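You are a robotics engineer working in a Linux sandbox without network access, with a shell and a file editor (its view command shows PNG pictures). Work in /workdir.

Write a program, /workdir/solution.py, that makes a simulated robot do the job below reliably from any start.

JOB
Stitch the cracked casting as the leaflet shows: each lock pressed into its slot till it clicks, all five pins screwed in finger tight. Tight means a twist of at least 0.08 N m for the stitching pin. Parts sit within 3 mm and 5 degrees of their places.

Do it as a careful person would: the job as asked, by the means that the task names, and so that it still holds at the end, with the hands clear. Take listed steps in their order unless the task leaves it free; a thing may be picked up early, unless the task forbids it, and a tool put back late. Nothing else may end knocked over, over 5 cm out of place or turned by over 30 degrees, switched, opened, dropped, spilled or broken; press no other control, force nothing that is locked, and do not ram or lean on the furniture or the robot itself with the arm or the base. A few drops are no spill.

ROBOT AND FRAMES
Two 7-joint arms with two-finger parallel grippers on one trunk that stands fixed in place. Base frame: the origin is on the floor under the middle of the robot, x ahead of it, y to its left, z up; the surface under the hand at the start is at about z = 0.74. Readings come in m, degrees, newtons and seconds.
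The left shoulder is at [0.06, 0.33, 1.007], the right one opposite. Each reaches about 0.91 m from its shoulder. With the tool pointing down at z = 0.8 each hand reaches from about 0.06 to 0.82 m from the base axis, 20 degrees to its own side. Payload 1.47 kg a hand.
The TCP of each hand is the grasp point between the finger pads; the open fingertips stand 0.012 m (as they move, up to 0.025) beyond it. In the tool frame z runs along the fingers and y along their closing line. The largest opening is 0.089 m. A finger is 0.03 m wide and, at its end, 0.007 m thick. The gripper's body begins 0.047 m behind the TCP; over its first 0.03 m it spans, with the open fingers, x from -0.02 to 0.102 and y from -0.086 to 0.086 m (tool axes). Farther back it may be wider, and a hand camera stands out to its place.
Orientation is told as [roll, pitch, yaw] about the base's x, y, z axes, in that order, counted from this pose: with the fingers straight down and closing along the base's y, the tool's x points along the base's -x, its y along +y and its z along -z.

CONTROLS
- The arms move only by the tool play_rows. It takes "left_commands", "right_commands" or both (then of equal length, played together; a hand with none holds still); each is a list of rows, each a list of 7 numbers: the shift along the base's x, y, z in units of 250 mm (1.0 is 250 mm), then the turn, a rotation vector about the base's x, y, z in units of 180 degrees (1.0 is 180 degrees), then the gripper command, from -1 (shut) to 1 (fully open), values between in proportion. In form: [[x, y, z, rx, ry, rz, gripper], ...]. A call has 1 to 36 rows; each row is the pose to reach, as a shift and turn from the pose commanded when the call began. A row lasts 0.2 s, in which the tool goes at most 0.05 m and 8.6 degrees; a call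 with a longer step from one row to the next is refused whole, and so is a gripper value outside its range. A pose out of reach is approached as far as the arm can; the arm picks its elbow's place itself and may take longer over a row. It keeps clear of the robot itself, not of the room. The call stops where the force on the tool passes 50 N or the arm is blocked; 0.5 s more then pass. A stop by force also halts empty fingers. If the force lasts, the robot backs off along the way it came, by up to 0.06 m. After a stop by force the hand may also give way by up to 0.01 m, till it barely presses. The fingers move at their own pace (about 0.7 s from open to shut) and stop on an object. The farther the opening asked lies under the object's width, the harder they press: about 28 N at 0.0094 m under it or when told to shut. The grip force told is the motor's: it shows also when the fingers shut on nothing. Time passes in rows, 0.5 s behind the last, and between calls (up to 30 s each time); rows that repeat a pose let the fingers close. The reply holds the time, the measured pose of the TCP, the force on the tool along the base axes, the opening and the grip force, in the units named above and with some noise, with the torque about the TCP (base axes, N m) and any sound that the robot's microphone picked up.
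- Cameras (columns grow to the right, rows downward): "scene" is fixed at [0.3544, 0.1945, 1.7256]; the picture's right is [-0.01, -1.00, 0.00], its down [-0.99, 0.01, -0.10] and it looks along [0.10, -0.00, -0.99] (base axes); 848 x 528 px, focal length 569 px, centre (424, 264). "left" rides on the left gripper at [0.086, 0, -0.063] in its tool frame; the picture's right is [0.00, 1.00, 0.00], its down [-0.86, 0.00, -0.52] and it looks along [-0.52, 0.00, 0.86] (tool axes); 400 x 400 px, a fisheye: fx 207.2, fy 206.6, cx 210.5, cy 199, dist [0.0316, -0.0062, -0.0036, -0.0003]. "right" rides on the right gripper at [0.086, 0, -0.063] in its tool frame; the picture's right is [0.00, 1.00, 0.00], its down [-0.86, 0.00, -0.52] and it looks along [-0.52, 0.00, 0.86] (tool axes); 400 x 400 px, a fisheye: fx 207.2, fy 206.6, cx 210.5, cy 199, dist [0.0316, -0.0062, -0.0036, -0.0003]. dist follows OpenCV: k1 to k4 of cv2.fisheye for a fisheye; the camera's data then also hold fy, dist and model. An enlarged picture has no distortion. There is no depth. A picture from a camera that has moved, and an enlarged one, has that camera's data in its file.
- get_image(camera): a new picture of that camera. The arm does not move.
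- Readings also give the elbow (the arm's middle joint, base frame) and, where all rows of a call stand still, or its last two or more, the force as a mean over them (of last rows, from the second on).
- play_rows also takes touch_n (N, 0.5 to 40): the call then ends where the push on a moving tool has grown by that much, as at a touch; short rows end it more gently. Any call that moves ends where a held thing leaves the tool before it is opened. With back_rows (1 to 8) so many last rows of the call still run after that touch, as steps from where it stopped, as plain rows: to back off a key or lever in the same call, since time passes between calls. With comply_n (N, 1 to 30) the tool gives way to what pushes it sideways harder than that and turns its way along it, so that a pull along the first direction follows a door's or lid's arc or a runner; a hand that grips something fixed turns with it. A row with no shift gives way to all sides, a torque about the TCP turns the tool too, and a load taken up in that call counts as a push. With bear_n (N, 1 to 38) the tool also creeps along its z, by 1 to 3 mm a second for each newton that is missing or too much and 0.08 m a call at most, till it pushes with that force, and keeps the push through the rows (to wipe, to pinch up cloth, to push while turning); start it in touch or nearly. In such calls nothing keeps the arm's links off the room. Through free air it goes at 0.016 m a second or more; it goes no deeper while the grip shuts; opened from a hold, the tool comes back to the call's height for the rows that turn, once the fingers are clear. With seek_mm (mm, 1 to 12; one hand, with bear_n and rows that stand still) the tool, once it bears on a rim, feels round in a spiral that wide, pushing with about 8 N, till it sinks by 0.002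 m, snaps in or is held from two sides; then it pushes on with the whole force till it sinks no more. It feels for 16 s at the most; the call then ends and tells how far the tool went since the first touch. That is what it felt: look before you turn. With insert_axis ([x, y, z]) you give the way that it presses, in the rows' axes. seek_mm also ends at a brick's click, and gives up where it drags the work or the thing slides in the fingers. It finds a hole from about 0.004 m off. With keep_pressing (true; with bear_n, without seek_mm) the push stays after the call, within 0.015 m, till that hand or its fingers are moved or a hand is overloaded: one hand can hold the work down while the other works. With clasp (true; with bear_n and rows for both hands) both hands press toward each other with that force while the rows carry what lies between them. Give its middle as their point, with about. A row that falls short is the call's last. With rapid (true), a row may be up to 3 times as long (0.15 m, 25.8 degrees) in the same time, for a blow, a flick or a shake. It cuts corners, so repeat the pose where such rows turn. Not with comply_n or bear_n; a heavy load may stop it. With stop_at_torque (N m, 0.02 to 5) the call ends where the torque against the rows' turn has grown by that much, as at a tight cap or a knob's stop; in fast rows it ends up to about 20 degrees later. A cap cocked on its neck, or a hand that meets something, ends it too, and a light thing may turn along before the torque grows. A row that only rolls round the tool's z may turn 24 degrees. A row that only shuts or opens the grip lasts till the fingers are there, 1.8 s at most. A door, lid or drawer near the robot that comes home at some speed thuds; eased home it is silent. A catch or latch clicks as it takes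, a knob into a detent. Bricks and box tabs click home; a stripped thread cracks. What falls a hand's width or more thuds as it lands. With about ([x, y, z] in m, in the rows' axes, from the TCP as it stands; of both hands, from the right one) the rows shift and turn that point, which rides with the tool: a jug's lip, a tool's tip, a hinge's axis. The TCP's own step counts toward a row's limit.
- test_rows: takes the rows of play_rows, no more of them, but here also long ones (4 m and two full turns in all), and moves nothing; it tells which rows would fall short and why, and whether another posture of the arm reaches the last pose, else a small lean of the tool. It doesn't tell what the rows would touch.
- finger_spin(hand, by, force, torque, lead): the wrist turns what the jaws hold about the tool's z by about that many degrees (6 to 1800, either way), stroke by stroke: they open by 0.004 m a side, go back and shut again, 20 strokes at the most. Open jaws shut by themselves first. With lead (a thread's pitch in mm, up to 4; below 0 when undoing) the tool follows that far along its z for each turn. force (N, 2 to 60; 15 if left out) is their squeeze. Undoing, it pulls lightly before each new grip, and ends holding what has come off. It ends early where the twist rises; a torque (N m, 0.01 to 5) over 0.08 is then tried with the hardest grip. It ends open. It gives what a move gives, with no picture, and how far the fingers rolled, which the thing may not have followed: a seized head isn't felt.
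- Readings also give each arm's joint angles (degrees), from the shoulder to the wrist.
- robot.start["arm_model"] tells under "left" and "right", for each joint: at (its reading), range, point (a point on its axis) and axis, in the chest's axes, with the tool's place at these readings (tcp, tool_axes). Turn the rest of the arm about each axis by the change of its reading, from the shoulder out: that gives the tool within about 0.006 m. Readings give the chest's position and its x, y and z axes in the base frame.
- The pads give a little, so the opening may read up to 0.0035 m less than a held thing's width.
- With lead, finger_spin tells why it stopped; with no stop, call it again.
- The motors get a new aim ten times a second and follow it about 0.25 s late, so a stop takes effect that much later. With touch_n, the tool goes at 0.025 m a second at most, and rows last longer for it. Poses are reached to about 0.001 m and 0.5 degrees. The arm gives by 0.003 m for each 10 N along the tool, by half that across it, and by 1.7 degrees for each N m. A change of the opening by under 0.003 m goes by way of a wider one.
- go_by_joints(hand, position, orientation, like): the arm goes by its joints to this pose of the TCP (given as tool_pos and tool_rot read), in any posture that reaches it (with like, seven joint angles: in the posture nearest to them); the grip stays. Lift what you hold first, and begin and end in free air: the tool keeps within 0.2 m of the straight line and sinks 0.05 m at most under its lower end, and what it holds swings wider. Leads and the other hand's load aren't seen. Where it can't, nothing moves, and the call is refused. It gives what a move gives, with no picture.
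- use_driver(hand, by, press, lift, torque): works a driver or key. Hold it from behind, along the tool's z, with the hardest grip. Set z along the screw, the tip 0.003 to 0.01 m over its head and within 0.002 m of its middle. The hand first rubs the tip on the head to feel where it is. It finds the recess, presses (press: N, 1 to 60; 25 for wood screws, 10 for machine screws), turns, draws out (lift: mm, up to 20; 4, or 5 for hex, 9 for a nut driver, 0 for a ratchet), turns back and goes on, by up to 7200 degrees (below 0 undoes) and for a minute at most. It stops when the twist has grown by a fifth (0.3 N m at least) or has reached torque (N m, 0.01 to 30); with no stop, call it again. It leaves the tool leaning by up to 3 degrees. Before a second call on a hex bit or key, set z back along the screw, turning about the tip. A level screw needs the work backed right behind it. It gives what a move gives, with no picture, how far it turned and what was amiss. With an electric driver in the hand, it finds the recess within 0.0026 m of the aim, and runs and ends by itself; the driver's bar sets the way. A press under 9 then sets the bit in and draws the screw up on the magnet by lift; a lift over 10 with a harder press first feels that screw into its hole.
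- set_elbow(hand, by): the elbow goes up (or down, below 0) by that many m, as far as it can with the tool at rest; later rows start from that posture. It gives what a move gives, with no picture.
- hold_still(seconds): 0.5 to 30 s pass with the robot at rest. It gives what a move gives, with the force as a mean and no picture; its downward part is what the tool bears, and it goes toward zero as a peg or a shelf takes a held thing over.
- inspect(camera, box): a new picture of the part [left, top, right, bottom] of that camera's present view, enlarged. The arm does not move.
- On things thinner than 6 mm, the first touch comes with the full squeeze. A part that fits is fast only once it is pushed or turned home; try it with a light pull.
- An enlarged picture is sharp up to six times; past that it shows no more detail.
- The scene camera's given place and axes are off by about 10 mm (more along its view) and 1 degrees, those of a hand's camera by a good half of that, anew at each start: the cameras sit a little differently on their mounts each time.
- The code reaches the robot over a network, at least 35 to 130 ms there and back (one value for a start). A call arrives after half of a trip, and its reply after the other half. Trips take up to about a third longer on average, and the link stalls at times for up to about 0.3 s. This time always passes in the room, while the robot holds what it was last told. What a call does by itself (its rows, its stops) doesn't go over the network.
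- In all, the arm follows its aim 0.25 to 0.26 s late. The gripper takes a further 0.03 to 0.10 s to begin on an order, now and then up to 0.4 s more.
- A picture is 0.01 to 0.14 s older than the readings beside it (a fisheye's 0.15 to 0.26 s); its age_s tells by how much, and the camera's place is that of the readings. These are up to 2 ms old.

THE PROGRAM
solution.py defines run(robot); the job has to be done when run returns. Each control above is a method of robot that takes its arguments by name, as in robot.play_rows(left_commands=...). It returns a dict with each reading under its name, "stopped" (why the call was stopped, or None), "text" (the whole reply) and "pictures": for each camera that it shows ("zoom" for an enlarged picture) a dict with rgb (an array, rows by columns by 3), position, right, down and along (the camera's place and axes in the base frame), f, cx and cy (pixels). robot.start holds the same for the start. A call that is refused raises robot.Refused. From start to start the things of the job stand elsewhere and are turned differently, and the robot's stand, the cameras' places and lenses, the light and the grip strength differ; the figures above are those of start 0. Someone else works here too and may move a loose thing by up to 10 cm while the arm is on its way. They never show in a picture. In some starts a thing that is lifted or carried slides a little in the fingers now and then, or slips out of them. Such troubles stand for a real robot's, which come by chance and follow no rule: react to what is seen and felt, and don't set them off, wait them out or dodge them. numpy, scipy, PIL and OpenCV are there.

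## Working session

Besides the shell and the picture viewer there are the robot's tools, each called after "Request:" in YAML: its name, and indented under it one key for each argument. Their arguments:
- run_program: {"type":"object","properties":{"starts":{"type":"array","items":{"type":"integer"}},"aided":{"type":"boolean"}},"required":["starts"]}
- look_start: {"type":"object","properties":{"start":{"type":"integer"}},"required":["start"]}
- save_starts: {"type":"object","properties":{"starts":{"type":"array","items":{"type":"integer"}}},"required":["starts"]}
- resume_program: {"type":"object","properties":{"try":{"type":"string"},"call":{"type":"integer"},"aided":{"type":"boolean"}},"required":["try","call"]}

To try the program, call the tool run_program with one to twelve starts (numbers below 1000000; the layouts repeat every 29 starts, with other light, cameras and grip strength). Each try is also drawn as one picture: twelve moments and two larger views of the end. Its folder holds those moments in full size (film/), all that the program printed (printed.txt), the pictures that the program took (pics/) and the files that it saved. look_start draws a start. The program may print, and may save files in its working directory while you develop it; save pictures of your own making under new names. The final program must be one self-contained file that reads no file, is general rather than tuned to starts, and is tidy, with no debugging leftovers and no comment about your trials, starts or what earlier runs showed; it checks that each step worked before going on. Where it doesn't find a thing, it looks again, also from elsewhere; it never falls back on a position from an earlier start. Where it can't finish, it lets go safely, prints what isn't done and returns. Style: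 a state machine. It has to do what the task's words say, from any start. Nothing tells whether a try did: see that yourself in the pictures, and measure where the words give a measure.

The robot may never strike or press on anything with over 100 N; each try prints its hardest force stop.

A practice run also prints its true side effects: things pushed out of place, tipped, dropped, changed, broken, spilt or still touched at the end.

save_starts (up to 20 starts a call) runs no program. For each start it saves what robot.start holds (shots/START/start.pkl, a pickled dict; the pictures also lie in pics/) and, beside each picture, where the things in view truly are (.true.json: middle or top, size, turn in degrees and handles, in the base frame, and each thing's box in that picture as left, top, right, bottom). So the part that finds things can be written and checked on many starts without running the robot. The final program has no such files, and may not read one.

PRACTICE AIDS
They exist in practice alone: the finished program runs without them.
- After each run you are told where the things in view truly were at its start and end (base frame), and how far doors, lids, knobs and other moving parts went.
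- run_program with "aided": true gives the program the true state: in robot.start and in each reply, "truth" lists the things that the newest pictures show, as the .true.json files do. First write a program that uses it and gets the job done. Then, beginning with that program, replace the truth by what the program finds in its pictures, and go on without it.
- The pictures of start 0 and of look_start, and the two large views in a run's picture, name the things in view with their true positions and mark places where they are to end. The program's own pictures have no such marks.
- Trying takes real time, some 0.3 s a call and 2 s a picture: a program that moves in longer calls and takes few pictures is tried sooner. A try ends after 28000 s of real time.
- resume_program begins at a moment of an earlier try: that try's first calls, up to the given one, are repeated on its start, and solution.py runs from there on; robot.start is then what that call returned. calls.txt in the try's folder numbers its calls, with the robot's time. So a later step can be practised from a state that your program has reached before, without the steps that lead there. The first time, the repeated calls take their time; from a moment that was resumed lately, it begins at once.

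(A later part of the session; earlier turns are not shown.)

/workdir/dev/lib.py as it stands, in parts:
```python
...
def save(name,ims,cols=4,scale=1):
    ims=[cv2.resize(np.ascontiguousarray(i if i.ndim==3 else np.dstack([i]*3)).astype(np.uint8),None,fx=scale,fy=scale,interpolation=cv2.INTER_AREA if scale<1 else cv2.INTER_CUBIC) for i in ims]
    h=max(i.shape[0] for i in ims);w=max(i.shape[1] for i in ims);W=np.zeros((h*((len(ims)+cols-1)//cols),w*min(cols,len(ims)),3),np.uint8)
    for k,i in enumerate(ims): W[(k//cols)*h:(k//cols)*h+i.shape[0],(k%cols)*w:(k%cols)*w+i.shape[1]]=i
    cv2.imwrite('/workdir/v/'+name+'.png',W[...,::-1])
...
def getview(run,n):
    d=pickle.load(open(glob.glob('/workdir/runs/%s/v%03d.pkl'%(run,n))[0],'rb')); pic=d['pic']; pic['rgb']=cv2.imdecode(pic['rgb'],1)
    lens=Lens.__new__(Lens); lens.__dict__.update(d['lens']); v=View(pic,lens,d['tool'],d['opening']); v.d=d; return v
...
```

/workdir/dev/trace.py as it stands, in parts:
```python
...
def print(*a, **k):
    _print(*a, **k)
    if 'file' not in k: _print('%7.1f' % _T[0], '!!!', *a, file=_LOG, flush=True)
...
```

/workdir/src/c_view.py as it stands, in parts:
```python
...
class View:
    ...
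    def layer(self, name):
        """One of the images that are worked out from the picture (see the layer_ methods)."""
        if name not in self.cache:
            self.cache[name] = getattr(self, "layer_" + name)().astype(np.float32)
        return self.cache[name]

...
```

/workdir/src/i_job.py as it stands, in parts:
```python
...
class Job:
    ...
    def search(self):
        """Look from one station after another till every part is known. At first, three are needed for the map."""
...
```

Request:
run_program:
  starts: [9,11,15,16,20,21,28,4,8,12,13,17]
  aided: true

```text
start 9: the program ran to its end; ended at 876 s after 501 calls; force stops 0; side effects: none; picture: runs/016_start9/film.png
truly, at the start (base frame, m): medium stitching lock middle [0.497, 0.227, 0.748], turned 150.0 degrees; long stitching lock middle [0.789, 0.406, 0.748], turned 173.0 degrees; long stitching lock middle [0.642, 0.402, 0.748], turned 94.0 degrees; medium stitching lock middle [0.859, 0.379, 0.748], turned -97.0 degrees; short stitching lock middle [0.726, 0.371, 0.748], turned 146.0 degrees; short stitching lock middle [0.591, 0.482, 0.748], turned -101.0 degrees; stitching pin middle [0.562, 0.071, 0.759], turned 120.0 degrees; stitching pin middle [0.806, 0.094, 0.759], turned 153.0 degrees; stitching pin middle [0.583, 0.133, 0.759], turned -141.0 degrees; stitching pin middle [0.6, -0.098, 0.76], turned -57.0 degrees; stitching pin middle [0.528, 0.114, 0.759], turned 165.0 degrees; brass wire wheel middle [0.527, -0.297, 0.747], turned -56.0 degrees; pin rack middle [0.691, -0.119, 0.749], turned -92.0 degrees
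truly, at the end (base frame, m): medium stitching lock middle [0.693, 0.099, 0.765], turned 90.0 degrees; long stitching lock middle [0.68, 0.141, 0.765], turned 90.0 degrees; long stitching lock middle [0.678, 0.183, 0.765], turned 90.0 degrees; medium stitching lock middle [0.671, 0.225, 0.765], turned -90.0 degrees; short stitching lock middle [0.686, 0.015, 0.765], turned 90.0 degrees; short stitching lock middle [0.688, 0.057, 0.765], turned -90.0 degrees; stitching pin middle [0.678, 0.162, 0.771], turned -111.0 degrees; stitching pin middle [0.686, 0.036, 0.771], turned 151.0 degrees; stitching pin middle [0.675, 0.204, 0.771], turned -50.0 degrees; stitching pin middle [0.692, 0.078, 0.771], turned 71.0 degrees; stitching pin middle [0.687, 0.12, 0.771], turned -109.0 degrees; steel wire wheel middle [0.527, -0.485, 0.747], turned -73.0 degrees; red nylon wheel middle [0.527, -0.391, 0.747], turned -22.0 degrees; wooden caddy middle [0.467, 0.725, 0.762], turned -90.0 degrees; brass wire wheel middle [0.527, -0.297, 0.747], turned -56.0 degrees; brush head gearbox middle [0.6, -0.635, 0.81], turned -90.0 degrees
All six locks are pressed in and all five pins are tight.

start 11: the program ran to its end; ended at 1170 s after 694 calls; force stops 0; side effects: none; picture: runs/016_start11/film.png
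truly, at the start (base frame, m): medium stitching lock middle [0.736, 0.349, 0.748], turned 26.0 degrees; long stitching lock middle [0.84, 0.475, 0.748], turned 87.0 degrees; long stitching lock middle [0.653, 0.42, 0.748], turned -89.0 degrees; medium stitching lock middle [0.506, 0.296, 0.748], turned -151.0 degrees; short stitching lock middle [0.62, 0.345, 0.748], turned -142.0 degrees; short stitching lock middle [0.472, 0.429, 0.748], turned 6.0 degrees; stitching pin middle [0.654, -0.042, 0.759], turned 73.0 degrees; stitching pin middle [0.482, -0.098, 0.759], turned 15.0 degrees; stitching pin middle [0.45, -0.087, 0.759], turned 172.0 degrees; stitching pin middle [0.749, 0.214, 0.759], turned -50.0 degrees; stitching pin middle [0.508, -0.163, 0.759], turned 64.0 degrees; pin rack middle [0.642, -0.115, 0.749], turned -90.0 degrees; brass wire wheel middle [0.477, -0.297, 0.747], turned -56.0 degrees; brass wire wheel middle [0.582, -0.297, 0.747], turned -39.0 degrees; cracked casting middle [0.632, 0.12, 0.753], turned -90.0 degrees; red nylon wheel middle [0.477, -0.391, 0.747], turned -22.0 degrees
truly, at the end (base frame, m): medium stitching lock middle [0.643, 0.099, 0.765], turned -90.0 degrees; long stitching lock middle [0.63, 0.141, 0.765], turned 90.0 degrees; long stitching lock middle [0.628, 0.183, 0.765], turned -90.0 degrees; medium stitching lock middle [0.621, 0.225, 0.765], turned 90.0 degrees; short stitching lock middle [0.638, 0.057, 0.765], turned -90.0 degrees; short stitching lock middle [0.636, 0.015, 0.765], turned -91.0 degrees; stitching pin middle [0.628, 0.162, 0.771], turned 130.0 degrees; stitching pin middle [0.625, 0.204, 0.771], turned 70.0 degrees; stitching pin middle [0.637, 0.12, 0.771], turned -108.0 degrees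; stitching pin middle [0.642, 0.078, 0.771], turned 70.0 degrees; stitching pin middle [0.636, 0.036, 0.771], turned 114.0 degrees; steel wire wheel middle [0.477, -0.485, 0.747], turned -73.0 degrees; red nylon wheel middle [0.477, -0.391, 0.747], turned -22.0 degrees; wooden caddy middle [0.417, 0.725, 0.762], turned -90.0 degrees; brush head gearbox middle [0.55, -0.635, 0.81], turned -90.0 degrees; brass wire wheel middle [0.477, -0.297, 0.747], turned -56.0 degrees
PICK: the medium lock has slipped out
All six locks are pressed in and all five pins are tight.

start 15: the program ran to its end; ended at 441 s after 342 calls; force stops 0; side effects: none; picture: runs/016_start15/film.png
truly, at the start (base frame, m): medium stitching lock middle [0.426, 0.126, 0.748], turned -26.0 degrees; long stitching lock middle [0.784, 0.445, 0.748], turned 92.0 degrees; long stitching lock middle [0.486, 0.344, 0.748], turned -178.0 degrees; medium stitching lock middle [0.545, 0.478, 0.748], turned 79.0 degrees; short stitching lock middle [0.565, 0.331, 0.748], turned 115.0 degrees; short stitching lock middle [0.699, 0.207, 0.748], turned 112.0 degrees; stitching pin middle [0.692, 0.152, 0.759], turned 73.0 degrees; stitching pin middle [0.463, -0.027, 0.759], turned 50.0 degrees; stitching pin middle [0.475, 0.112, 0.759], turned -42.0 degrees; stitching pin middle [0.689, 0.098, 0.759], turned 158.0 degrees; stitching pin middle [0.405, 0.016, 0.759], turned -85.0 degrees; pin rack middle [0.592, -0.065, 0.749], turned -90.0 degrees; brass wire wheel middle [0.427, -0.247, 0.747], turned -56.0 degrees; brass wire wheel middle [0.532, -0.247, 0.747], turned -39.0 degrees; cracked casting middle [0.582, 0.17, 0.753], turned -90.0 degrees; red nylon wheel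 middle [0.427, -0.341, 0.747], turned -22.0 degrees
truly, at the end (base frame, m): medium stitching lock middle [0.426, 0.126, 0.748], turned -26.0 degrees; long stitching lock middle [0.578, 0.233, 0.765], turned 90.0 degrees; long stitching lock middle [0.486, 0.344, 0.748], turned -178.0 degrees; medium stitching lock middle [0.545, 0.478, 0.748], turned 79.0 degrees; short stitching lock middle [0.565, 0.331, 0.748], turned 115.0 degrees; short stitching lock middle [0.699, 0.207, 0.748], turned 112.0 degrees; stitching pin middle [0.692, 0.152, 0.759], turned 73.0 degrees; stitching pin middle [0.463, -0.027, 0.759], turned 50.0 degrees; stitching pin middle [0.475, 0.112, 0.759], turned -42.0 degrees; stitching pin middle [0.689, 0.098, 0.759], turned 158.0 degrees; stitching pin middle [0.405, 0.016, 0.759], turned -85.0 degrees; steel wire wheel middle [0.427, -0.435, 0.747], turned -73.0 degrees; brush head gearbox middle [0.5, -0.585, 0.81], turned -90.0 degrees; red nylon wheel middle [0.427, -0.341, 0.747], turned -22.0 degrees; red nylon wheel middle [0.532, -0.435, 0.747], turned -5.0 degrees; spacer collar middle [0.397, -0.72, 0.747], turned -90.0 degrees
Not done: long lock 2, medium lock 1, medium lock 2, short lock 1, short lock 2, pin 1, pin 2, pin 3, pin 4, pin 5

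start 16: the program ran to its end; ended at 930 s after 523 calls; force stops 0; side effects: none; picture: runs/016_start16/film.png
truly, at the start (base frame, m): medium stitching lock middle [0.499, 0.342, 0.748], turned -128.0 degrees; long stitching lock middle [0.684, 0.123, 0.748], turned -10.0 degrees; long stitching lock middle [0.656, 0.337, 0.748], turned 86.0 degrees; medium stitching lock middle [0.641, 0.392, 0.748], turned -78.0 degrees; short stitching lock middle [0.771, 0.502, 0.748], turned 75.0 degrees; short stitching lock middle [0.405, 0.515, 0.748], turned 154.0 degrees; stitching pin middle [0.608, 0.003, 0.759], turned 90.0 degrees; stitching pin middle [0.447, -0.108, 0.759], turned -21.0 degrees; stitching pin middle [0.418, -0.017, 0.759], turned 25.0 degrees; stitching pin middle [0.728, -0.12, 0.759], turned -43.0 degrees; stitching pin middle [0.394, 0.08, 0.759], turned -26.0 degrees; pin rack middle [0.592, -0.065, 0.749], turned -90.0 degrees; brass wire wheel middle [0.427, -0.247, 0.747], turned -56.0 degrees; brass wire wheel middle [0.532, -0.247, 0.747], turned -39.0 degrees; cracked casting middle [0.582, 0.17, 0.753], turned -90.0 degrees; red nylon wheel middle [0.427, -0.341, 0.747], turned -22.0 degrees
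truly, at the end (base frame, m): medium stitching lock middle [0.593, 0.149, 0.765], turned -90.0 degrees; long stitching lock middle [0.58, 0.191, 0.765], turned -90.0 degrees; long stitching lock middle [0.578, 0.233, 0.765], turned 90.0 degrees; medium stitching lock middle [0.571, 0.275, 0.765], turned -90.0 degrees; short stitching lock middle [0.588, 0.107, 0.765], turned 90.0 degrees; short stitching lock middle [0.586, 0.065, 0.765], turned 90.0 degrees; stitching pin middle [0.575, 0.254, 0.771], turned 134.0 degrees; stitching pin middle [0.587, 0.17, 0.771], turned 71.0 degrees; stitching pin middle [0.592, 0.128, 0.771], turned 130.0 degrees; stitching pin middle [0.586, 0.086, 0.771], turned -29.0 degrees; stitching pin middle [0.578, 0.212, 0.771], turned 73.0 degrees; steel wire wheel middle [0.427, -0.435, 0.747], turned -73.0 degrees; brush head gearbox middle [0.5, -0.585, 0.81], turned -90.0 degrees; red nylon wheel middle [0.427, -0.341, 0.747], turned -22.0 degrees; red nylon wheel middle [0.532, -0.435, 0.747], turned -5.0 degrees; spacer collar middle [0.397, -0.72, 0.747], turned -90.0 degrees
PICK: the short lock has slipped out
CARRY: the short lock has slipped out
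VERIFY: short lock 1 is not fast yet, -0.3 mm over its place
All six locks are pressed in and all five pins are tight.

start 20: the program ran to its end; ended at 920 s after 527 calls; force stops 0; side effects: none; picture: runs/016_start20/film.png
truly, at the start (base frame, m): medium stitching lock middle [0.467, 0.192, 0.748], turned 118.0 degrees; long stitching lock middle [0.465, 0.403, 0.748], turned -4.0 degrees; long stitching lock middle [0.599, 0.381, 0.748], turned -157.0 degrees; medium stitching lock middle [0.694, 0.27, 0.748], turned 178.0 degrees; short stitching lock middle [0.584, 0.292, 0.748], turned -97.0 degrees; short stitching lock middle [0.763, 0.404, 0.748], turned 80.0 degrees; stitching pin middle [0.482, -0.154, 0.759], turned -180.0 degrees; stitching pin middle [0.793, -0.178, 0.759], turned -11.0 degrees; stitching pin middle [0.56, -0.063, 0.759], turned -21.0 degrees; stitching pin middle [0.448, -0.007, 0.759], turned -54.0 degrees; stitching pin middle [0.7, 0.216, 0.759], turned 91.0 degrees; pin rack middle [0.605, -0.109, 0.749], turned -90.0 degrees; brass wire wheel middle [0.532, -0.297, 0.747], turned -39.0 degrees; brass wire wheel middle [0.427, -0.297, 0.747], turned -56.0 degrees; cracked casting middle [0.582, 0.12, 0.753], turned -90.0 degrees; steel wire wheel middle [0.532, -0.391, 0.747], turned -90.0 degrees
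truly, at the end (base frame, m): medium stitching lock middle [0.593, 0.099, 0.765], turned 91.0 degrees; long stitching lock middle [0.578, 0.183, 0.765], turned -90.0 degrees; long stitching lock middle [0.58, 0.141, 0.765], turned 90.0 degrees; medium stitching lock middle [0.571, 0.225, 0.765], turned 90.0 degrees; short stitching lock middle [0.588, 0.057, 0.765], turned -90.0 degrees; short stitching lock middle [0.586, 0.015, 0.765], turned 90.0 degrees; stitching pin middle [0.592, 0.078, 0.771], turned -105.0 degrees; stitching pin middle [0.586, 0.036, 0.771], turned 11.0 degrees; stitching pin middle [0.587, 0.12, 0.771], turned 74.0 degrees; stitching pin middle [0.575, 0.204, 0.771], turned 9.0 degrees; stitching pin middle [0.578, 0.162, 0.771], turned -172.0 degrees; steel wire wheel middle [0.427, -0.485, 0.747], turned -73.0 degrees; red nylon wheel middle [0.427, -0.391, 0.747], turned -22.0 degrees; brush head gearbox middle [0.5, -0.635, 0.81], turned -90.0 degrees; red nylon wheel middle [0.532, -0.485, 0.747], turned -5.0 degrees; wooden caddy middle [0.367, 0.725, 0.762], turned -90.0 degrees
All six locks are pressed in and all five pins are tight.

start 21: the program ran to its end; ended at 943 s after 518 calls; force stops 0; side effects: none; picture: runs/016_start21/film.png
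truly, at the start (base frame, m): medium stitching lock middle [0.582, 0.315, 0.748], turned -23.0 degrees; long stitching lock middle [0.637, 0.38, 0.748], turned -7.0 degrees; long stitching lock middle [0.683, 0.282, 0.748], turned 75.0 degrees; medium stitching lock middle [0.66, 0.461, 0.748], turned -21.0 degrees; short stitching lock middle [0.5, 0.096, 0.748], turned 78.0 degrees; short stitching lock middle [0.706, 0.446, 0.748], turned -55.0 degrees; stitching pin middle [0.737, 0.16, 0.759], turned 34.0 degrees; stitching pin middle [0.519, 0.04, 0.759], turned -180.0 degrees; stitching pin middle [0.441, 0.038, 0.759], turned -150.0 degrees; stitching pin middle [0.767, -0.176, 0.759], turned -157.0 degrees; stitching pin middle [0.73, -0.047, 0.759], turned 131.0 degrees; pin rack middle [0.642, -0.115, 0.749], turned -90.0 degrees; brass wire wheel middle [0.477, -0.297, 0.747], turned -56.0 degrees; cracked casting middle [0.632, 0.12, 0.753], turned -90.0 degrees; brass wire wheel middle [0.582, -0.297, 0.747], turned -39.0 degrees; red nylon wheel middle [0.477, -0.391, 0.747], turned -22.0 degrees
truly, at the end (base frame, m): medium stitching lock middle [0.643, 0.099, 0.765], turned -90.0 degrees; long stitching lock middle [0.63, 0.141, 0.765], turned -89.0 degrees; long stitching lock middle [0.628, 0.183, 0.765], turned 90.0 degrees; medium stitching lock middle [0.621, 0.225, 0.765], turned -90.0 degrees; short stitching lock middle [0.638, 0.057, 0.765], turned 90.0 degrees; short stitching lock middle [0.636, 0.015, 0.765], turned -91.0 degrees; stitching pin middle [0.628, 0.162, 0.771], turned 129.0 degrees; stitching pin middle [0.625, 0.204, 0.771], turned -108.0 degrees; stitching pin middle [0.637, 0.12, 0.771], turned -50.0 degrees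; stitching pin middle [0.636, 0.036, 0.771], turned -150.0 degrees; stitching pin middle [0.642, 0.078, 0.771], turned 130.0 degrees; steel wire wheel middle [0.477, -0.485, 0.747], turned -73.0 degrees; red nylon wheel middle [0.477, -0.391, 0.747], turned -22.0 degrees; wooden caddy middle [0.417, 0.725, 0.762], turned -90.0 degrees; brush head gearbox middle [0.55, -0.635, 0.81], turned -90.0 degrees; brass wire wheel middle [0.477, -0.297, 0.747], turned -56.0 degrees
PICK: the fingers shut to 0 mm, not on the short lock
All six locks are pressed in and all five pins are tight.

start 28: the program ran to its end; ended at 1158 s after 632 calls; force stops 0; side effects: none; picture: runs/016_start28/film.png
truly, at the start (base frame, m): medium stitching lock middle [0.452, 0.39, 0.748], turned -173.0 degrees; long stitching lock middle [0.719, 0.327, 0.748], turned 56.0 degrees; long stitching lock middle [0.623, 0.266, 0.748], turned -121.0 degrees; medium stitching lock middle [0.538, 0.243, 0.748], turned 148.0 degrees; short stitching lock middle [0.582, 0.386, 0.748], turned 78.0 degrees; short stitching lock middle [0.498, 0.025, 0.748], turned -165.0 degrees; stitching pin middle [0.717, -0.245, 0.759], turned -142.0 degrees; stitching pin middle [0.742, 0.06, 0.759], turned 12.0 degrees; stitching pin middle [0.439, -0.137, 0.759], turned -5.0 degrees; stitching pin middle [0.505, 0.071, 0.759], turned -11.0 degrees; stitching pin middle [0.506, -0.071, 0.759], turned -113.0 degrees; brass wire wheel middle [0.477, -0.347, 0.747], turned -56.0 degrees; pin rack middle [0.642, -0.165, 0.749], turned -90.0 degrees; cracked casting middle [0.632, 0.07, 0.753], turned -90.0 degrees
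truly, at the end (base frame, m): medium stitching lock middle [0.621, 0.175, 0.765], turned 90.0 degrees; long stitching lock middle [0.63, 0.091, 0.765], turned 90.0 degrees; long stitching lock middle [0.628, 0.133, 0.765], turned -90.0 degrees; medium stitching lock middle [0.643, 0.049, 0.765], turned 90.0 degrees; short stitching lock middle [0.638, 0.007, 0.765], turned 90.0 degrees; short stitching lock middle [0.636, -0.035, 0.765], turned -90.0 degrees; stitching pin middle [0.636, -0.014, 0.771], turned -111.0 degrees; stitching pin middle [0.637, 0.07, 0.771], turned 17.0 degrees; stitching pin middle [0.628, 0.112, 0.771], turned 30.0 degrees; stitching pin middle [0.642, 0.028, 0.771], turned 112.0 degrees; stitching pin middle [0.625, 0.154, 0.771], turned -66.0 degrees; steel wire wheel middle [0.477, -0.535, 0.747], turned -73.0 degrees; red nylon wheel middle [0.477, -0.441, 0.747], turned -22.0 degrees; wooden caddy middle [0.417, 0.675, 0.762], turned -90.0 degrees; brass wire wheel middle [0.477, -0.347, 0.747], turned -56.0 degrees; red nylon wheel middle [0.582, -0.535, 0.747], turned -5.0 degrees
CARRY: the long lock has slipped out
CARRY: the long lock has slipped out
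PICK: the pin has slipped out
All six locks are pressed in and all five pins are tight.

start 4: the program ran to its end; ended at 880 s after 516 calls; force stops 0; side effects: none; picture: runs/016_start4/film.png
truly, at the start (base frame, m): medium stitching lock middle [0.717, 0.4, 0.748], turned 133.0 degrees; long stitching lock middle [0.619, 0.305, 0.748], turned -97.0 degrees; long stitching lock middle [0.483, 0.423, 0.748], turned -167.0 degrees; medium stitching lock middle [0.584, 0.362, 0.748], turned -80.0 degrees; short stitching lock middle [0.373, 0.128, 0.748], turned 124.0 degrees; short stitching lock middle [0.51, 0.298, 0.748], turned -38.0 degrees; stitching pin middle [0.379, -0.156, 0.759], turned 93.0 degrees; stitching pin middle [0.364, 0.22, 0.759], turned 163.0 degrees; stitching pin middle [0.638, 0.165, 0.759], turned 91.0 degrees; stitching pin middle [0.653, 0.004, 0.759], turned 135.0 degrees; stitching pin middle [0.598, -0.043, 0.759], turned -170.0 degrees; pin rack middle [0.542, -0.115, 0.749], turned -90.0 degrees; cracked casting middle [0.532, 0.12, 0.753], turned -90.0 degrees; brass wire wheel middle [0.482, -0.297, 0.747], turned -39.0 degrees; brass wire wheel middle [0.377, -0.297, 0.747], turned -56.0 degrees; leaflet middle [0.782, 0.137, 0.873], turned -90.0 degrees
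truly, at the end (base frame, m): medium stitching lock middle [0.543, 0.099, 0.765], turned 91.0 degrees; long stitching lock middle [0.528, 0.183, 0.765], turned -90.0 degrees; long stitching lock middle [0.53, 0.141, 0.765], turned 90.0 degrees; medium stitching lock middle [0.521, 0.225, 0.765], turned -90.0 degrees; short stitching lock middle [0.536, 0.015, 0.765], turned 90.0 degrees; short stitching lock middle [0.538, 0.057, 0.765], turned -91.0 degrees; stitching pin middle [0.542, 0.078, 0.771], turned -173.0 degrees; stitching pin middle [0.525, 0.204, 0.771], turned -170.0 degrees; stitching pin middle [0.537, 0.12, 0.771], turned -173.0 degrees; stitching pin middle [0.536, 0.036, 0.771], turned -70.0 degrees; stitching pin middle [0.528, 0.162, 0.771], turned -110.0 degrees; steel wire wheel middle [0.377, -0.485, 0.747], turned -73.0 degrees; red nylon wheel middle [0.377, -0.391, 0.747], turned -22.0 degrees; red nylon wheel middle [0.482, -0.485, 0.747], turned -5.0 degrees; brush head gearbox middle [0.45, -0.635, 0.81], turned -90.0 degrees; steel wire wheel middle [0.482, -0.391, 0.747], turned -90.0 degrees
All six locks are pressed in and all five pins are tight.

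start 8: the program ran to its end; ended at 924 s after 507 calls; force stops 0; side effects: none; picture: runs/016_start8/film.png
truly, at the start (base frame, m): medium stitching lock middle [0.457, 0.139, 0.748], turned 51.0 degrees; long stitching lock middle [0.416, 0.416, 0.748], turned -15.0 degrees; long stitching lock middle [0.638, 0.495, 0.748], turned 96.0 degrees; medium stitching lock middle [0.463, 0.251, 0.748], turned 47.0 degrees; short stitching lock middle [0.568, 0.335, 0.748], turned -74.0 degrees; short stitching lock middle [0.624, 0.366, 0.748], turned -168.0 degrees; stitching pin middle [0.636, 0.01, 0.759], turned -49.0 degrees; stitching pin middle [0.632, -0.149, 0.759], turned 153.0 degrees; stitching pin middle [0.391, 0.145, 0.759], turned 158.0 degrees; stitching pin middle [0.683, 0.09, 0.759], turned 79.0 degrees; stitching pin middle [0.382, -0.002, 0.759], turned -3.0 degrees; pin rack middle [0.592, -0.065, 0.749], turned -90.0 degrees; cracked casting middle [0.582, 0.17, 0.753], turned -90.0 degrees; brass wire wheel middle [0.427, -0.247, 0.747], turned -56.0 degrees; brass wire wheel middle [0.532, -0.247, 0.747], turned -39.0 degrees; red nylon wheel middle [0.427, -0.341, 0.747], turned -22.0 degrees
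truly, at the end (base frame, m): medium stitching lock middle [0.571, 0.275, 0.765], turned 89.0 degrees; long stitching lock middle [0.58, 0.191, 0.765], turned 90.0 degrees; long stitching lock middle [0.578, 0.233, 0.765], turned 89.0 degrees; medium stitching lock middle [0.593, 0.149, 0.765], turned 90.0 degrees; short stitching lock middle [0.588, 0.107, 0.765], turned -90.0 degrees; short stitching lock middle [0.586, 0.065, 0.765], turned 90.0 degrees; stitching pin middle [0.587, 0.17, 0.771], turned -28.0 degrees; stitching pin middle [0.586, 0.086, 0.771], turned 166.0 degrees; stitching pin middle [0.575, 0.254, 0.771], turned -171.0 degrees; stitching pin middle [0.578, 0.212, 0.771], turned 121.0 degrees; stitching pin middle [0.592, 0.128, 0.771], turned 78.0 degrees; steel wire wheel middle [0.427, -0.435, 0.747], turned -73.0 degrees; brush head gearbox middle [0.5, -0.585, 0.81], turned -90.0 degrees; red nylon wheel middle [0.427, -0.341, 0.747], turned -22.0 degrees; red nylon wheel middle [0.532, -0.435, 0.747], turned -5.0 degrees; spacer collar middle [0.397, -0.72, 0.747], turned -90.0 degrees
CARRY: the long lock has slipped out
All six locks are pressed in and all five pins are tight.

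start 12: the program ran to its end; ended at 883 s after 494 calls; force stops 0; side effects: none; picture: runs/016_start12/film.png
truly, at the start (base frame, m): medium stitching lock middle [0.457, 0.294, 0.748], turned -31.0 degrees; long stitching lock middle [0.443, 0.427, 0.748], turned -179.0 degrees; long stitching lock middle [0.359, 0.225, 0.748], turned 163.0 degrees; medium stitching lock middle [0.505, 0.418, 0.748], turned 28.0 degrees; short stitching lock middle [0.694, 0.382, 0.748], turned 70.0 degrees; short stitching lock middle [0.343, 0.311, 0.748], turned 130.0 degrees; stitching pin middle [0.542, -0.042, 0.759], turned -156.0 degrees; stitching pin middle [0.407, -0.048, 0.759], turned -177.0 degrees; stitching pin middle [0.662, -0.196, 0.759], turned 49.0 degrees; stitching pin middle [0.647, 0.122, 0.759], turned -45.0 degrees; stitching pin middle [0.383, -0.113, 0.759], turned 105.0 degrees; pin rack middle [0.542, -0.115, 0.749], turned -90.0 degrees; brass wire wheel middle [0.482, -0.297, 0.747], turned -39.0 degrees; brass wire wheel middle [0.377, -0.297, 0.747], turned -56.0 degrees; cracked casting middle [0.532, 0.12, 0.753], turned -90.0 degrees; steel wire wheel middle [0.482, -0.391, 0.747], turned -90.0 degrees
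truly, at the end (base frame, m): medium stitching lock middle [0.543, 0.099, 0.765], turned -90.0 degrees; long stitching lock middle [0.53, 0.141, 0.765], turned 90.0 degrees; long stitching lock middle [0.528, 0.183, 0.765], turned 90.0 degrees; medium stitching lock middle [0.521, 0.225, 0.765], turned -90.0 degrees; short stitching lock middle [0.538, 0.057, 0.765], turned 90.0 degrees; short stitching lock middle [0.536, 0.015, 0.765], turned 91.0 degrees; stitching pin middle [0.536, 0.036, 0.771], turned 51.0 degrees; stitching pin middle [0.537, 0.12, 0.771], turned 72.0 degrees; stitching pin middle [0.542, 0.078, 0.771], turned -173.0 degrees; steel wire wheel middle [0.377, -0.485, 0.747], turned -73.0 degrees; red nylon wheel middle [0.377, -0.391, 0.747], turned -22.0 degrees; red nylon wheel middle [0.482, -0.485, 0.747], turned -5.0 degrees; brush head gearbox middle [0.45, -0.635, 0.81], turned -90.0 degrees; steel wire wheel middle [0.482, -0.391, 0.747], turned -90.0 degrees; brass wire wheel middle [0.377, -0.297, 0.747], turned -56.0 degrees; wooden caddy middle [0.317, 0.725, 0.762], turned -90.0 degrees
All six locks are pressed in and all five pins are tight.

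start 13: the program ran to its end; ended at 840 s after 482 calls; force stops 0; side effects: none; picture: runs/016_start13/film.png
truly, at the start (base frame, m): medium stitching lock middle [0.379, 0.294, 0.748], turned -80.0 degrees; long stitching lock middle [0.49, 0.343, 0.748], turned -70.0 degrees; long stitching lock middle [0.526, 0.477, 0.748], turned 49.0 degrees; medium stitching lock middle [0.351, 0.146, 0.748], turned -86.0 degrees; short stitching lock middle [0.619, 0.354, 0.748], turned -48.0 degrees; short stitching lock middle [0.637, 0.051, 0.748], turned -173.0 degrees; stitching pin middle [0.398, 0.075, 0.759], turned 104.0 degrees; stitching pin middle [0.376, -0.126, 0.759], turned 9.0 degrees; stitching pin middle [0.409, 0.143, 0.759], turned 146.0 degrees; stitching pin middle [0.412, 0.192, 0.759], turned 94.0 degrees; stitching pin middle [0.349, -0.071, 0.759], turned -164.0 degrees; pin rack middle [0.542, -0.065, 0.749], turned -90.0 degrees; cracked casting middle [0.532, 0.17, 0.753], turned -90.0 degrees; brass wire wheel middle [0.482, -0.247, 0.747], turned -39.0 degrees; brass wire wheel middle [0.377, -0.247, 0.747], turned -56.0 degrees; steel wire wheel middle [0.482, -0.341, 0.747], turned -90.0 degrees
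truly, at the end (base frame, m): medium stitching lock middle [0.543, 0.149, 0.765], turned -90.0 degrees; long stitching lock middle [0.528, 0.233, 0.765], turned -90.0 degrees; long stitching lock middle [0.53, 0.191, 0.765], turned -90.0 degrees; medium stitching lock middle [0.521, 0.275, 0.765], turned -90.0 degrees; short stitching lock middle [0.536, 0.065, 0.765], turned -89.0 degrees; short stitching lock middle [0.538, 0.107, 0.765], turned -91.0 degrees; stitching pin middle [0.537, 0.17, 0.771], turned -173.0 degrees; stitching pin middle [0.536, 0.086, 0.771], turned 110.0 degrees; stitching pin middle [0.525, 0.254, 0.771], turned -153.0 degrees; stitching pin middle [0.528, 0.212, 0.771], turned -173.0 degrees; stitching pin middle [0.542, 0.128, 0.771], turned -50.0 degrees; steel wire wheel middle [0.377, -0.435, 0.747], turned -73.0 degrees; brush head gearbox middle [0.45, -0.585, 0.81], turned -90.0 degrees; red nylon wheel middle [0.377, -0.341, 0.747], turned -22.0 degrees; red nylon wheel middle [0.482, -0.435, 0.747], turned -5.0 degrees; steel wire wheel middle [0.482, -0.341, 0.747], turned -90.0 degrees
All six locks are pressed in and all five pins are tight.

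start 17: the program ran to its end; ended at 1028 s after 570 calls; force stops 0; side effects: none; picture: runs/016_start17/film.png
truly, at the start (base frame, m): medium stitching lock middle [0.412, 0.354, 0.748], turned 87.0 degrees; long stitching lock middle [0.746, 0.551, 0.748], turned 90.0 degrees; long stitching lock middle [0.603, 0.549, 0.748], turned -101.0 degrees; medium stitching lock middle [0.584, 0.4, 0.748], turned 13.0 degrees; short stitching lock middle [0.393, 0.5, 0.748], turned 119.0 degrees; short stitching lock middle [0.698, 0.323, 0.748], turned -103.0 degrees; stitching pin middle [0.681, -0.096, 0.759], turned 151.0 degrees; stitching pin middle [0.703, -0.005, 0.759], turned -123.0 degrees; stitching pin middle [0.494, 0.058, 0.759], turned -179.0 degrees; stitching pin middle [0.696, 0.115, 0.759], turned 116.0 degrees; stitching pin middle [0.709, -0.058, 0.759], turned 25.0 degrees; pin rack middle [0.592, -0.015, 0.749], turned -90.0 degrees; cracked casting middle [0.582, 0.22, 0.753], turned -90.0 degrees; brass wire wheel middle [0.427, -0.197, 0.747], turned -56.0 degrees; brass wire wheel middle [0.532, -0.197, 0.747], turned -39.0 degrees; red nylon wheel middle [0.427, -0.291, 0.747], turned -22.0 degrees
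truly, at the end (base frame, m): medium stitching lock middle [0.571, 0.325, 0.765], turned 90.0 degrees; long stitching lock middle [0.578, 0.283, 0.765], turned 90.0 degrees; long stitching lock middle [0.58, 0.241, 0.765], turned -90.0 degrees; medium stitching lock middle [0.593, 0.199, 0.765], turned -90.0 degrees; short stitching lock middle [0.588, 0.157, 0.765], turned 89.0 degrees; short stitching lock middle [0.586, 0.115, 0.765], turned -90.0 degrees; stitching pin middle [0.592, 0.178, 0.771], turned 169.0 degrees; stitching pin middle [0.587, 0.22, 0.771], turned -110.0 degrees; stitching pin middle [0.575, 0.304, 0.771], turned -90.0 degrees; stitching pin middle [0.578, 0.262, 0.771], turned -109.0 degrees; stitching pin middle [0.586, 0.136, 0.771], turned 29.0 degrees; brush head gearbox middle [0.5, -0.535, 0.81], turned -90.0 degrees; steel wire wheel middle [0.427, -0.385, 0.747], turned -73.0 degrees; spacer collar middle [0.397, -0.67, 0.747], turned -90.0 degrees; spacer collar middle [0.462, -0.67, 0.747], turned -21.0 degrees; red nylon wheel middle [0.427, -0.291, 0.747], turned -22.0 degrees
CARRY: the long lock has slipped out
PICK: the fingers shut to 0 mm, not on the medium lock
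All six locks are pressed in and all five pins are tight.
```

```bash
cd /workdir; python3 dev/brief.py '016_start15' | cut -c1-330; grep "locate \|map \|== " runs/016_start15/log.txt | cut -c1-250 | head -50
```

```text
##### 016_start15
 MAKE_ROOM FIND_CASTING CALIBRATE SEARCH CALIBRATE SEARCH
 234 c177 r [l long c8.2 p12 b10] held(0.58|0.2 -0.1 0.1|0.1 -0.1 -0.6) snap
 274 c204 l SEARCH
 351 c272 r SEARCH
 437 c340 r LEAVE <<Not done: long lock 2, medium lock 1, medium lock 2, short lock 1, short lock 2, pin 1, pin 2, pin 3, pin 4, pin 5>> end   441.1 
    0.0 == MAKE_ROOM left call 0 done 0
    7.9 == FIND_CASTING left call 2 done 0
   24.7    map casting (0.5873 0.1684 0.7660|0.0 0.0 0.0) leaflet False rack (0.5953 -0.0596 0.7490|0.0 0.0 3.0) mat ('(0.5513 0.1044 0.7400|0.0 0.0 0.0)', array([0.192, 0.284, 0.   ])) missing [('long lock', 2), ('medium lock', 2), ('short lock', 2)
   24.7 == CALIBRATE left call 13 done 0
   50.0 == SEARCH left call 38 done 0
   57.1    locate ('medium lock (0.4256 0.1257 0.7480|0.0 0.0 64.2) like 0.83 sup 0.73', 'TRUE medium err [-0.4 -0.3  0. ] yaw -26.0 tilt 0') 0.2s
   57.1    locate ('medium lock (0.4863 0.3334 0.7480|0.0 0.0 92.5) like 0.84 sup 0.59', 'TRUE long s err [  0.3 -10.6  -0. ] yaw -178.0 tilt 0') 0.2s
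   57.1    locate ('short lock (0.5647 0.3305 0.7479|0.0 0.0 25.7) like 0.73 sup 0.60', 'TRUE short  err [-0.3 -0.5 -0.1] yaw 115.0 tilt 0') 0.2s
   57.1    locate ('pin (0.4635 -0.0273 0.7710|0.0 0.0 19.2) like 0.85 sup 1.00', 'TRUE stitch err [ 0.5 -0.3  0.3] yaw 50.0 tilt 0') 0.1s
   57.1    locate ('pin (0.4051 0.0159 0.7710|0.0 0.0 4.6) like 0.90 sup 1.00', 'TRUE stitch err [ 0.1 -0.1  0.2] yaw -85.0 tilt 0') 0.1s
   57.1    locate ('pin (0.6896 0.0983 0.7710|0.0 0.0 5.0) like 0.89 sup 0.97', 'TRUE stitch err [0.6 0.3 0.2] yaw 158.0 tilt 0') 0.1s
   57.1    locate ('pin (0.4753 0.1117 0.7709|0.0 0.0 -11.3) like 0.90 sup 1.00', 'TRUE stitch err [ 0.3 -0.3  0.2] yaw -42.0 tilt 0') 0.1s
   70.5    locate ('short lock (0.6995 0.2077 0.7479|0.0 0.0 22.6) like 0.80 sup 0.70', 'TRUE short  err [ 0.5  0.7 -0.1] yaw 112.0 tilt 0') 0.0s
   70.5    locate (None, '') 0.0s
   70.5    locate (None, '') 0.0s
   70.5    locate ('pin (0.6923 0.1521 0.7710|0.0 0.0 -17.5) like 0.93 sup 0.98', 'TRUE stitch err [0.3 0.1 0.2] yaw 73.0 tilt 0') 0.1s
   78.4    locate ('short lock (0.4842 0.3661 0.7480|0.0 0.0 92.4) like 0.43 sup 0.62', 'TRUE long s err [-1.8 22.1  0. ] yaw -178.0 tilt 0') 0.1s
   78.4    locate ('long lock (0.7844 0.4449 0.7477|0.0 0.0 2.1) like 0.85 sup 0.52', 'TRUE long s err [ 0.4 -0.1 -0.3] yaw 92.0 tilt 0') 0.1s
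   85.5    locate ('medium lock (0.5449 0.4774 0.7480|0.0 0.0 168.4) like 0.84 sup 0.53', 'TRUE medium err [-0.1 -0.6  0. ] yaw 79.0 tilt 0') 0.1s
  109.5    locate (None, '') 0.0s
  119.1    locate ('long lock (0.5078 -0.2044 0.7450|90.0 0.0 19.7) like 1.00 sup 0.03', 'TRUE stitch err [  44.8 -177.4  -14. ] yaw 50.0 tilt 0') 0.5s
  128.2    map casting (0.5819 0.1702 0.7660|0.0 0.0 0.1) leaflet (0.7419 0.1707 0.7400|0.0 0.0 -1.0) rack (0.5901 -0.0658 0.7490|0.0 0.0 177.1) mat ('(0.6479 0.1923 0.7400|0.0 0.0 0.1)', array([0.298, 0.374, 0.   ])) missing [('long lock', 1)]
  128.2 == CALIBRATE right call 92 done 0
  152.6 == SEARCH right call 119 done 0
  201.6    locate (None, '') 0.0s
  201.6    locate (None, '') 0.0s
  211.1    locate ('long lock (0.5072 -0.2057 0.7450|90.0 -0.0 23.1) like 1.00 sup 0.02', 'TRUE stitch err [  44.2 -178.7  -14. ] yaw 50.0 tilt 0') 0.4s
  223.9    locate ('long lock (0.6220 -0.1970 0.7450|90.0 0.0 0.1) like 1.00 sup 0.13', 'TRUE stitch err [ 159. -170.  -14.] yaw 50.0 tilt 0') 0.4s
  228.8    locate ('long lock (0.5029 -0.1966 0.7450|-90.0 0.0 180.0) like 1.00 sup 0.06', 'TRUE stitch err [  39.9 -169.6  -14. ] yaw 50.0 tilt 0') 0.4s
  233.7    map casting (0.5819 0.1702 0.7660|0.0 0.0 0.1) leaflet (0.7419 0.1707 0.7400|0.0 0.0 -1.0) rack (0.5901 -0.0658 0.7490|0.0 0.0 177.1) mat ('(0.6479 0.1923 0.7400|0.0 0.0 0.1)', array([0.298, 0.374, 0.   ])) missing [('long lock', 1)]
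  233.7 == CHOOSE right call 177 done 0
  240.2 == EXAMINE left call 179 done 0
  244.6    locate ('long lock (0.7839 0.4446 0.7482|0.0 0.0 1.9) like 0.85 sup 0.72', 'TRUE long s err [-0.1 -0.4  0.2] yaw 92.0 tilt 0') 0.2s
  244.6 == PICK left call 183 done 0
  255.0 == CARRY left call 188 done 0
  257.4 == ALIGN left call 190 done 0
  259.4 == INSERT left call 193 done 0
  266.3 == PRESS left call 198 done 0
  272.8 == VERIFY left call 202 done 0
  273.8 == CHOOSE left call 204 done 1
  273.8 == SEARCH left call 204 done 1
  279.5    locate ('medium lock (0.4249 0.1259 0.7479|0.0 0.0 63.9) like 0.92 sup 0.77', 'TRUE medium err [-1.1 -0.1 -0.1] yaw -26.0 tilt 0') 0.1s
  279.5    locate ('medium lock (0.4857 0.3336 0.7480|0.0 0.0 92.4) like 0.86 sup 0.59', 'TRUE long s err [ -0.3 -10.4  -0. ] yaw -178.0 tilt 0') 0.2s
  279.5    locate ('short lock (0.5643 0.3305 0.7479|0.0 0.0 25.4) like 0.73 sup 0.57', 'TRUE short  err [-0.7 -0.5 -0.1] yaw 115.0 tilt 0') 0.2s
  290.1    locate ('short lock (0.6998 0.2077 0.7479|0.0 0.0 22.6) like 0.79 sup 0.69', 'TRUE short  err [ 0.8  0.7 -0.1] yaw 112.0 tilt 0') 0.0s
  294.9    locate ('short lock (0.4842 0.3661 0.7480|0.0 0.0 92.5) like 0.42 sup 0.63', 'TRUE long s err [-1.8 22.1  0. ] yaw -178.0 tilt 0') 0.1s
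  294.9    locate ('short lock (0.5561 0.4756 0.7480|0.0 0.0 -8.4) like 0.33 sup 0.43', 'TRUE medium err [11.1 -2.4 -0. ] yaw 79.0 tilt 0') 0.1s
  299.8    locate ('medium lock (0.5448 0.4778 0.7479|0.0 0.0 168.6) like 0.84 sup 0.55', 'TRUE medium err [-0.2 -0.2 -0.1] yaw 79.0 tilt 0') 0.1s
  319.0    locate (None, '') 0.0s
  319.0    locate (None, '') 0.0s
```

```bash
cd /workdir; grep -B1 "locate .*TRUE long" runs/016_start15/log.txt | cut -c1-150 | grep look; cd dev; cat > t24.py <<'EOF'
from lib import *
import re
ns=[]
for l in open('/workdir/runs/016_start15/log.txt'):
    m=re.search(r'look (\d+) call',l)
    if m: n=int(m[1])
    if 'locate ' in l and 'TRUE long s' in l: ns.append(n)
ims=[]
for n in ns[:4]:
    v=getview('016_start15',n); ims+=[v.picture['rgb'],(v.layer('gold')+1)*127]
save('a',ims,4,0.7); print(ns)
EOF
python3 t24.py
```

```text
   57.1    look 11 call 45 [0.488 0.316 0.755]
   78.4    look 23 call 64 [0.485 0.375 0.755]
   78.4    look 24 call 65 [0.783 0.445 0.755]
  244.6    look 55 call 183 [0.784 0.445 0.748]
  279.5    look 60 call 211 [0.487 0.316 0.755]
  294.9    look 65 call 224 [0.485 0.375 0.755]
  363.1    look 84 call 281 [0.488 0.315 0.755]
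  378.3    look 89 call 294 [0.486 0.375 0.755]
[11, 23, 24, 55, 60, 65, 84, 89]
```

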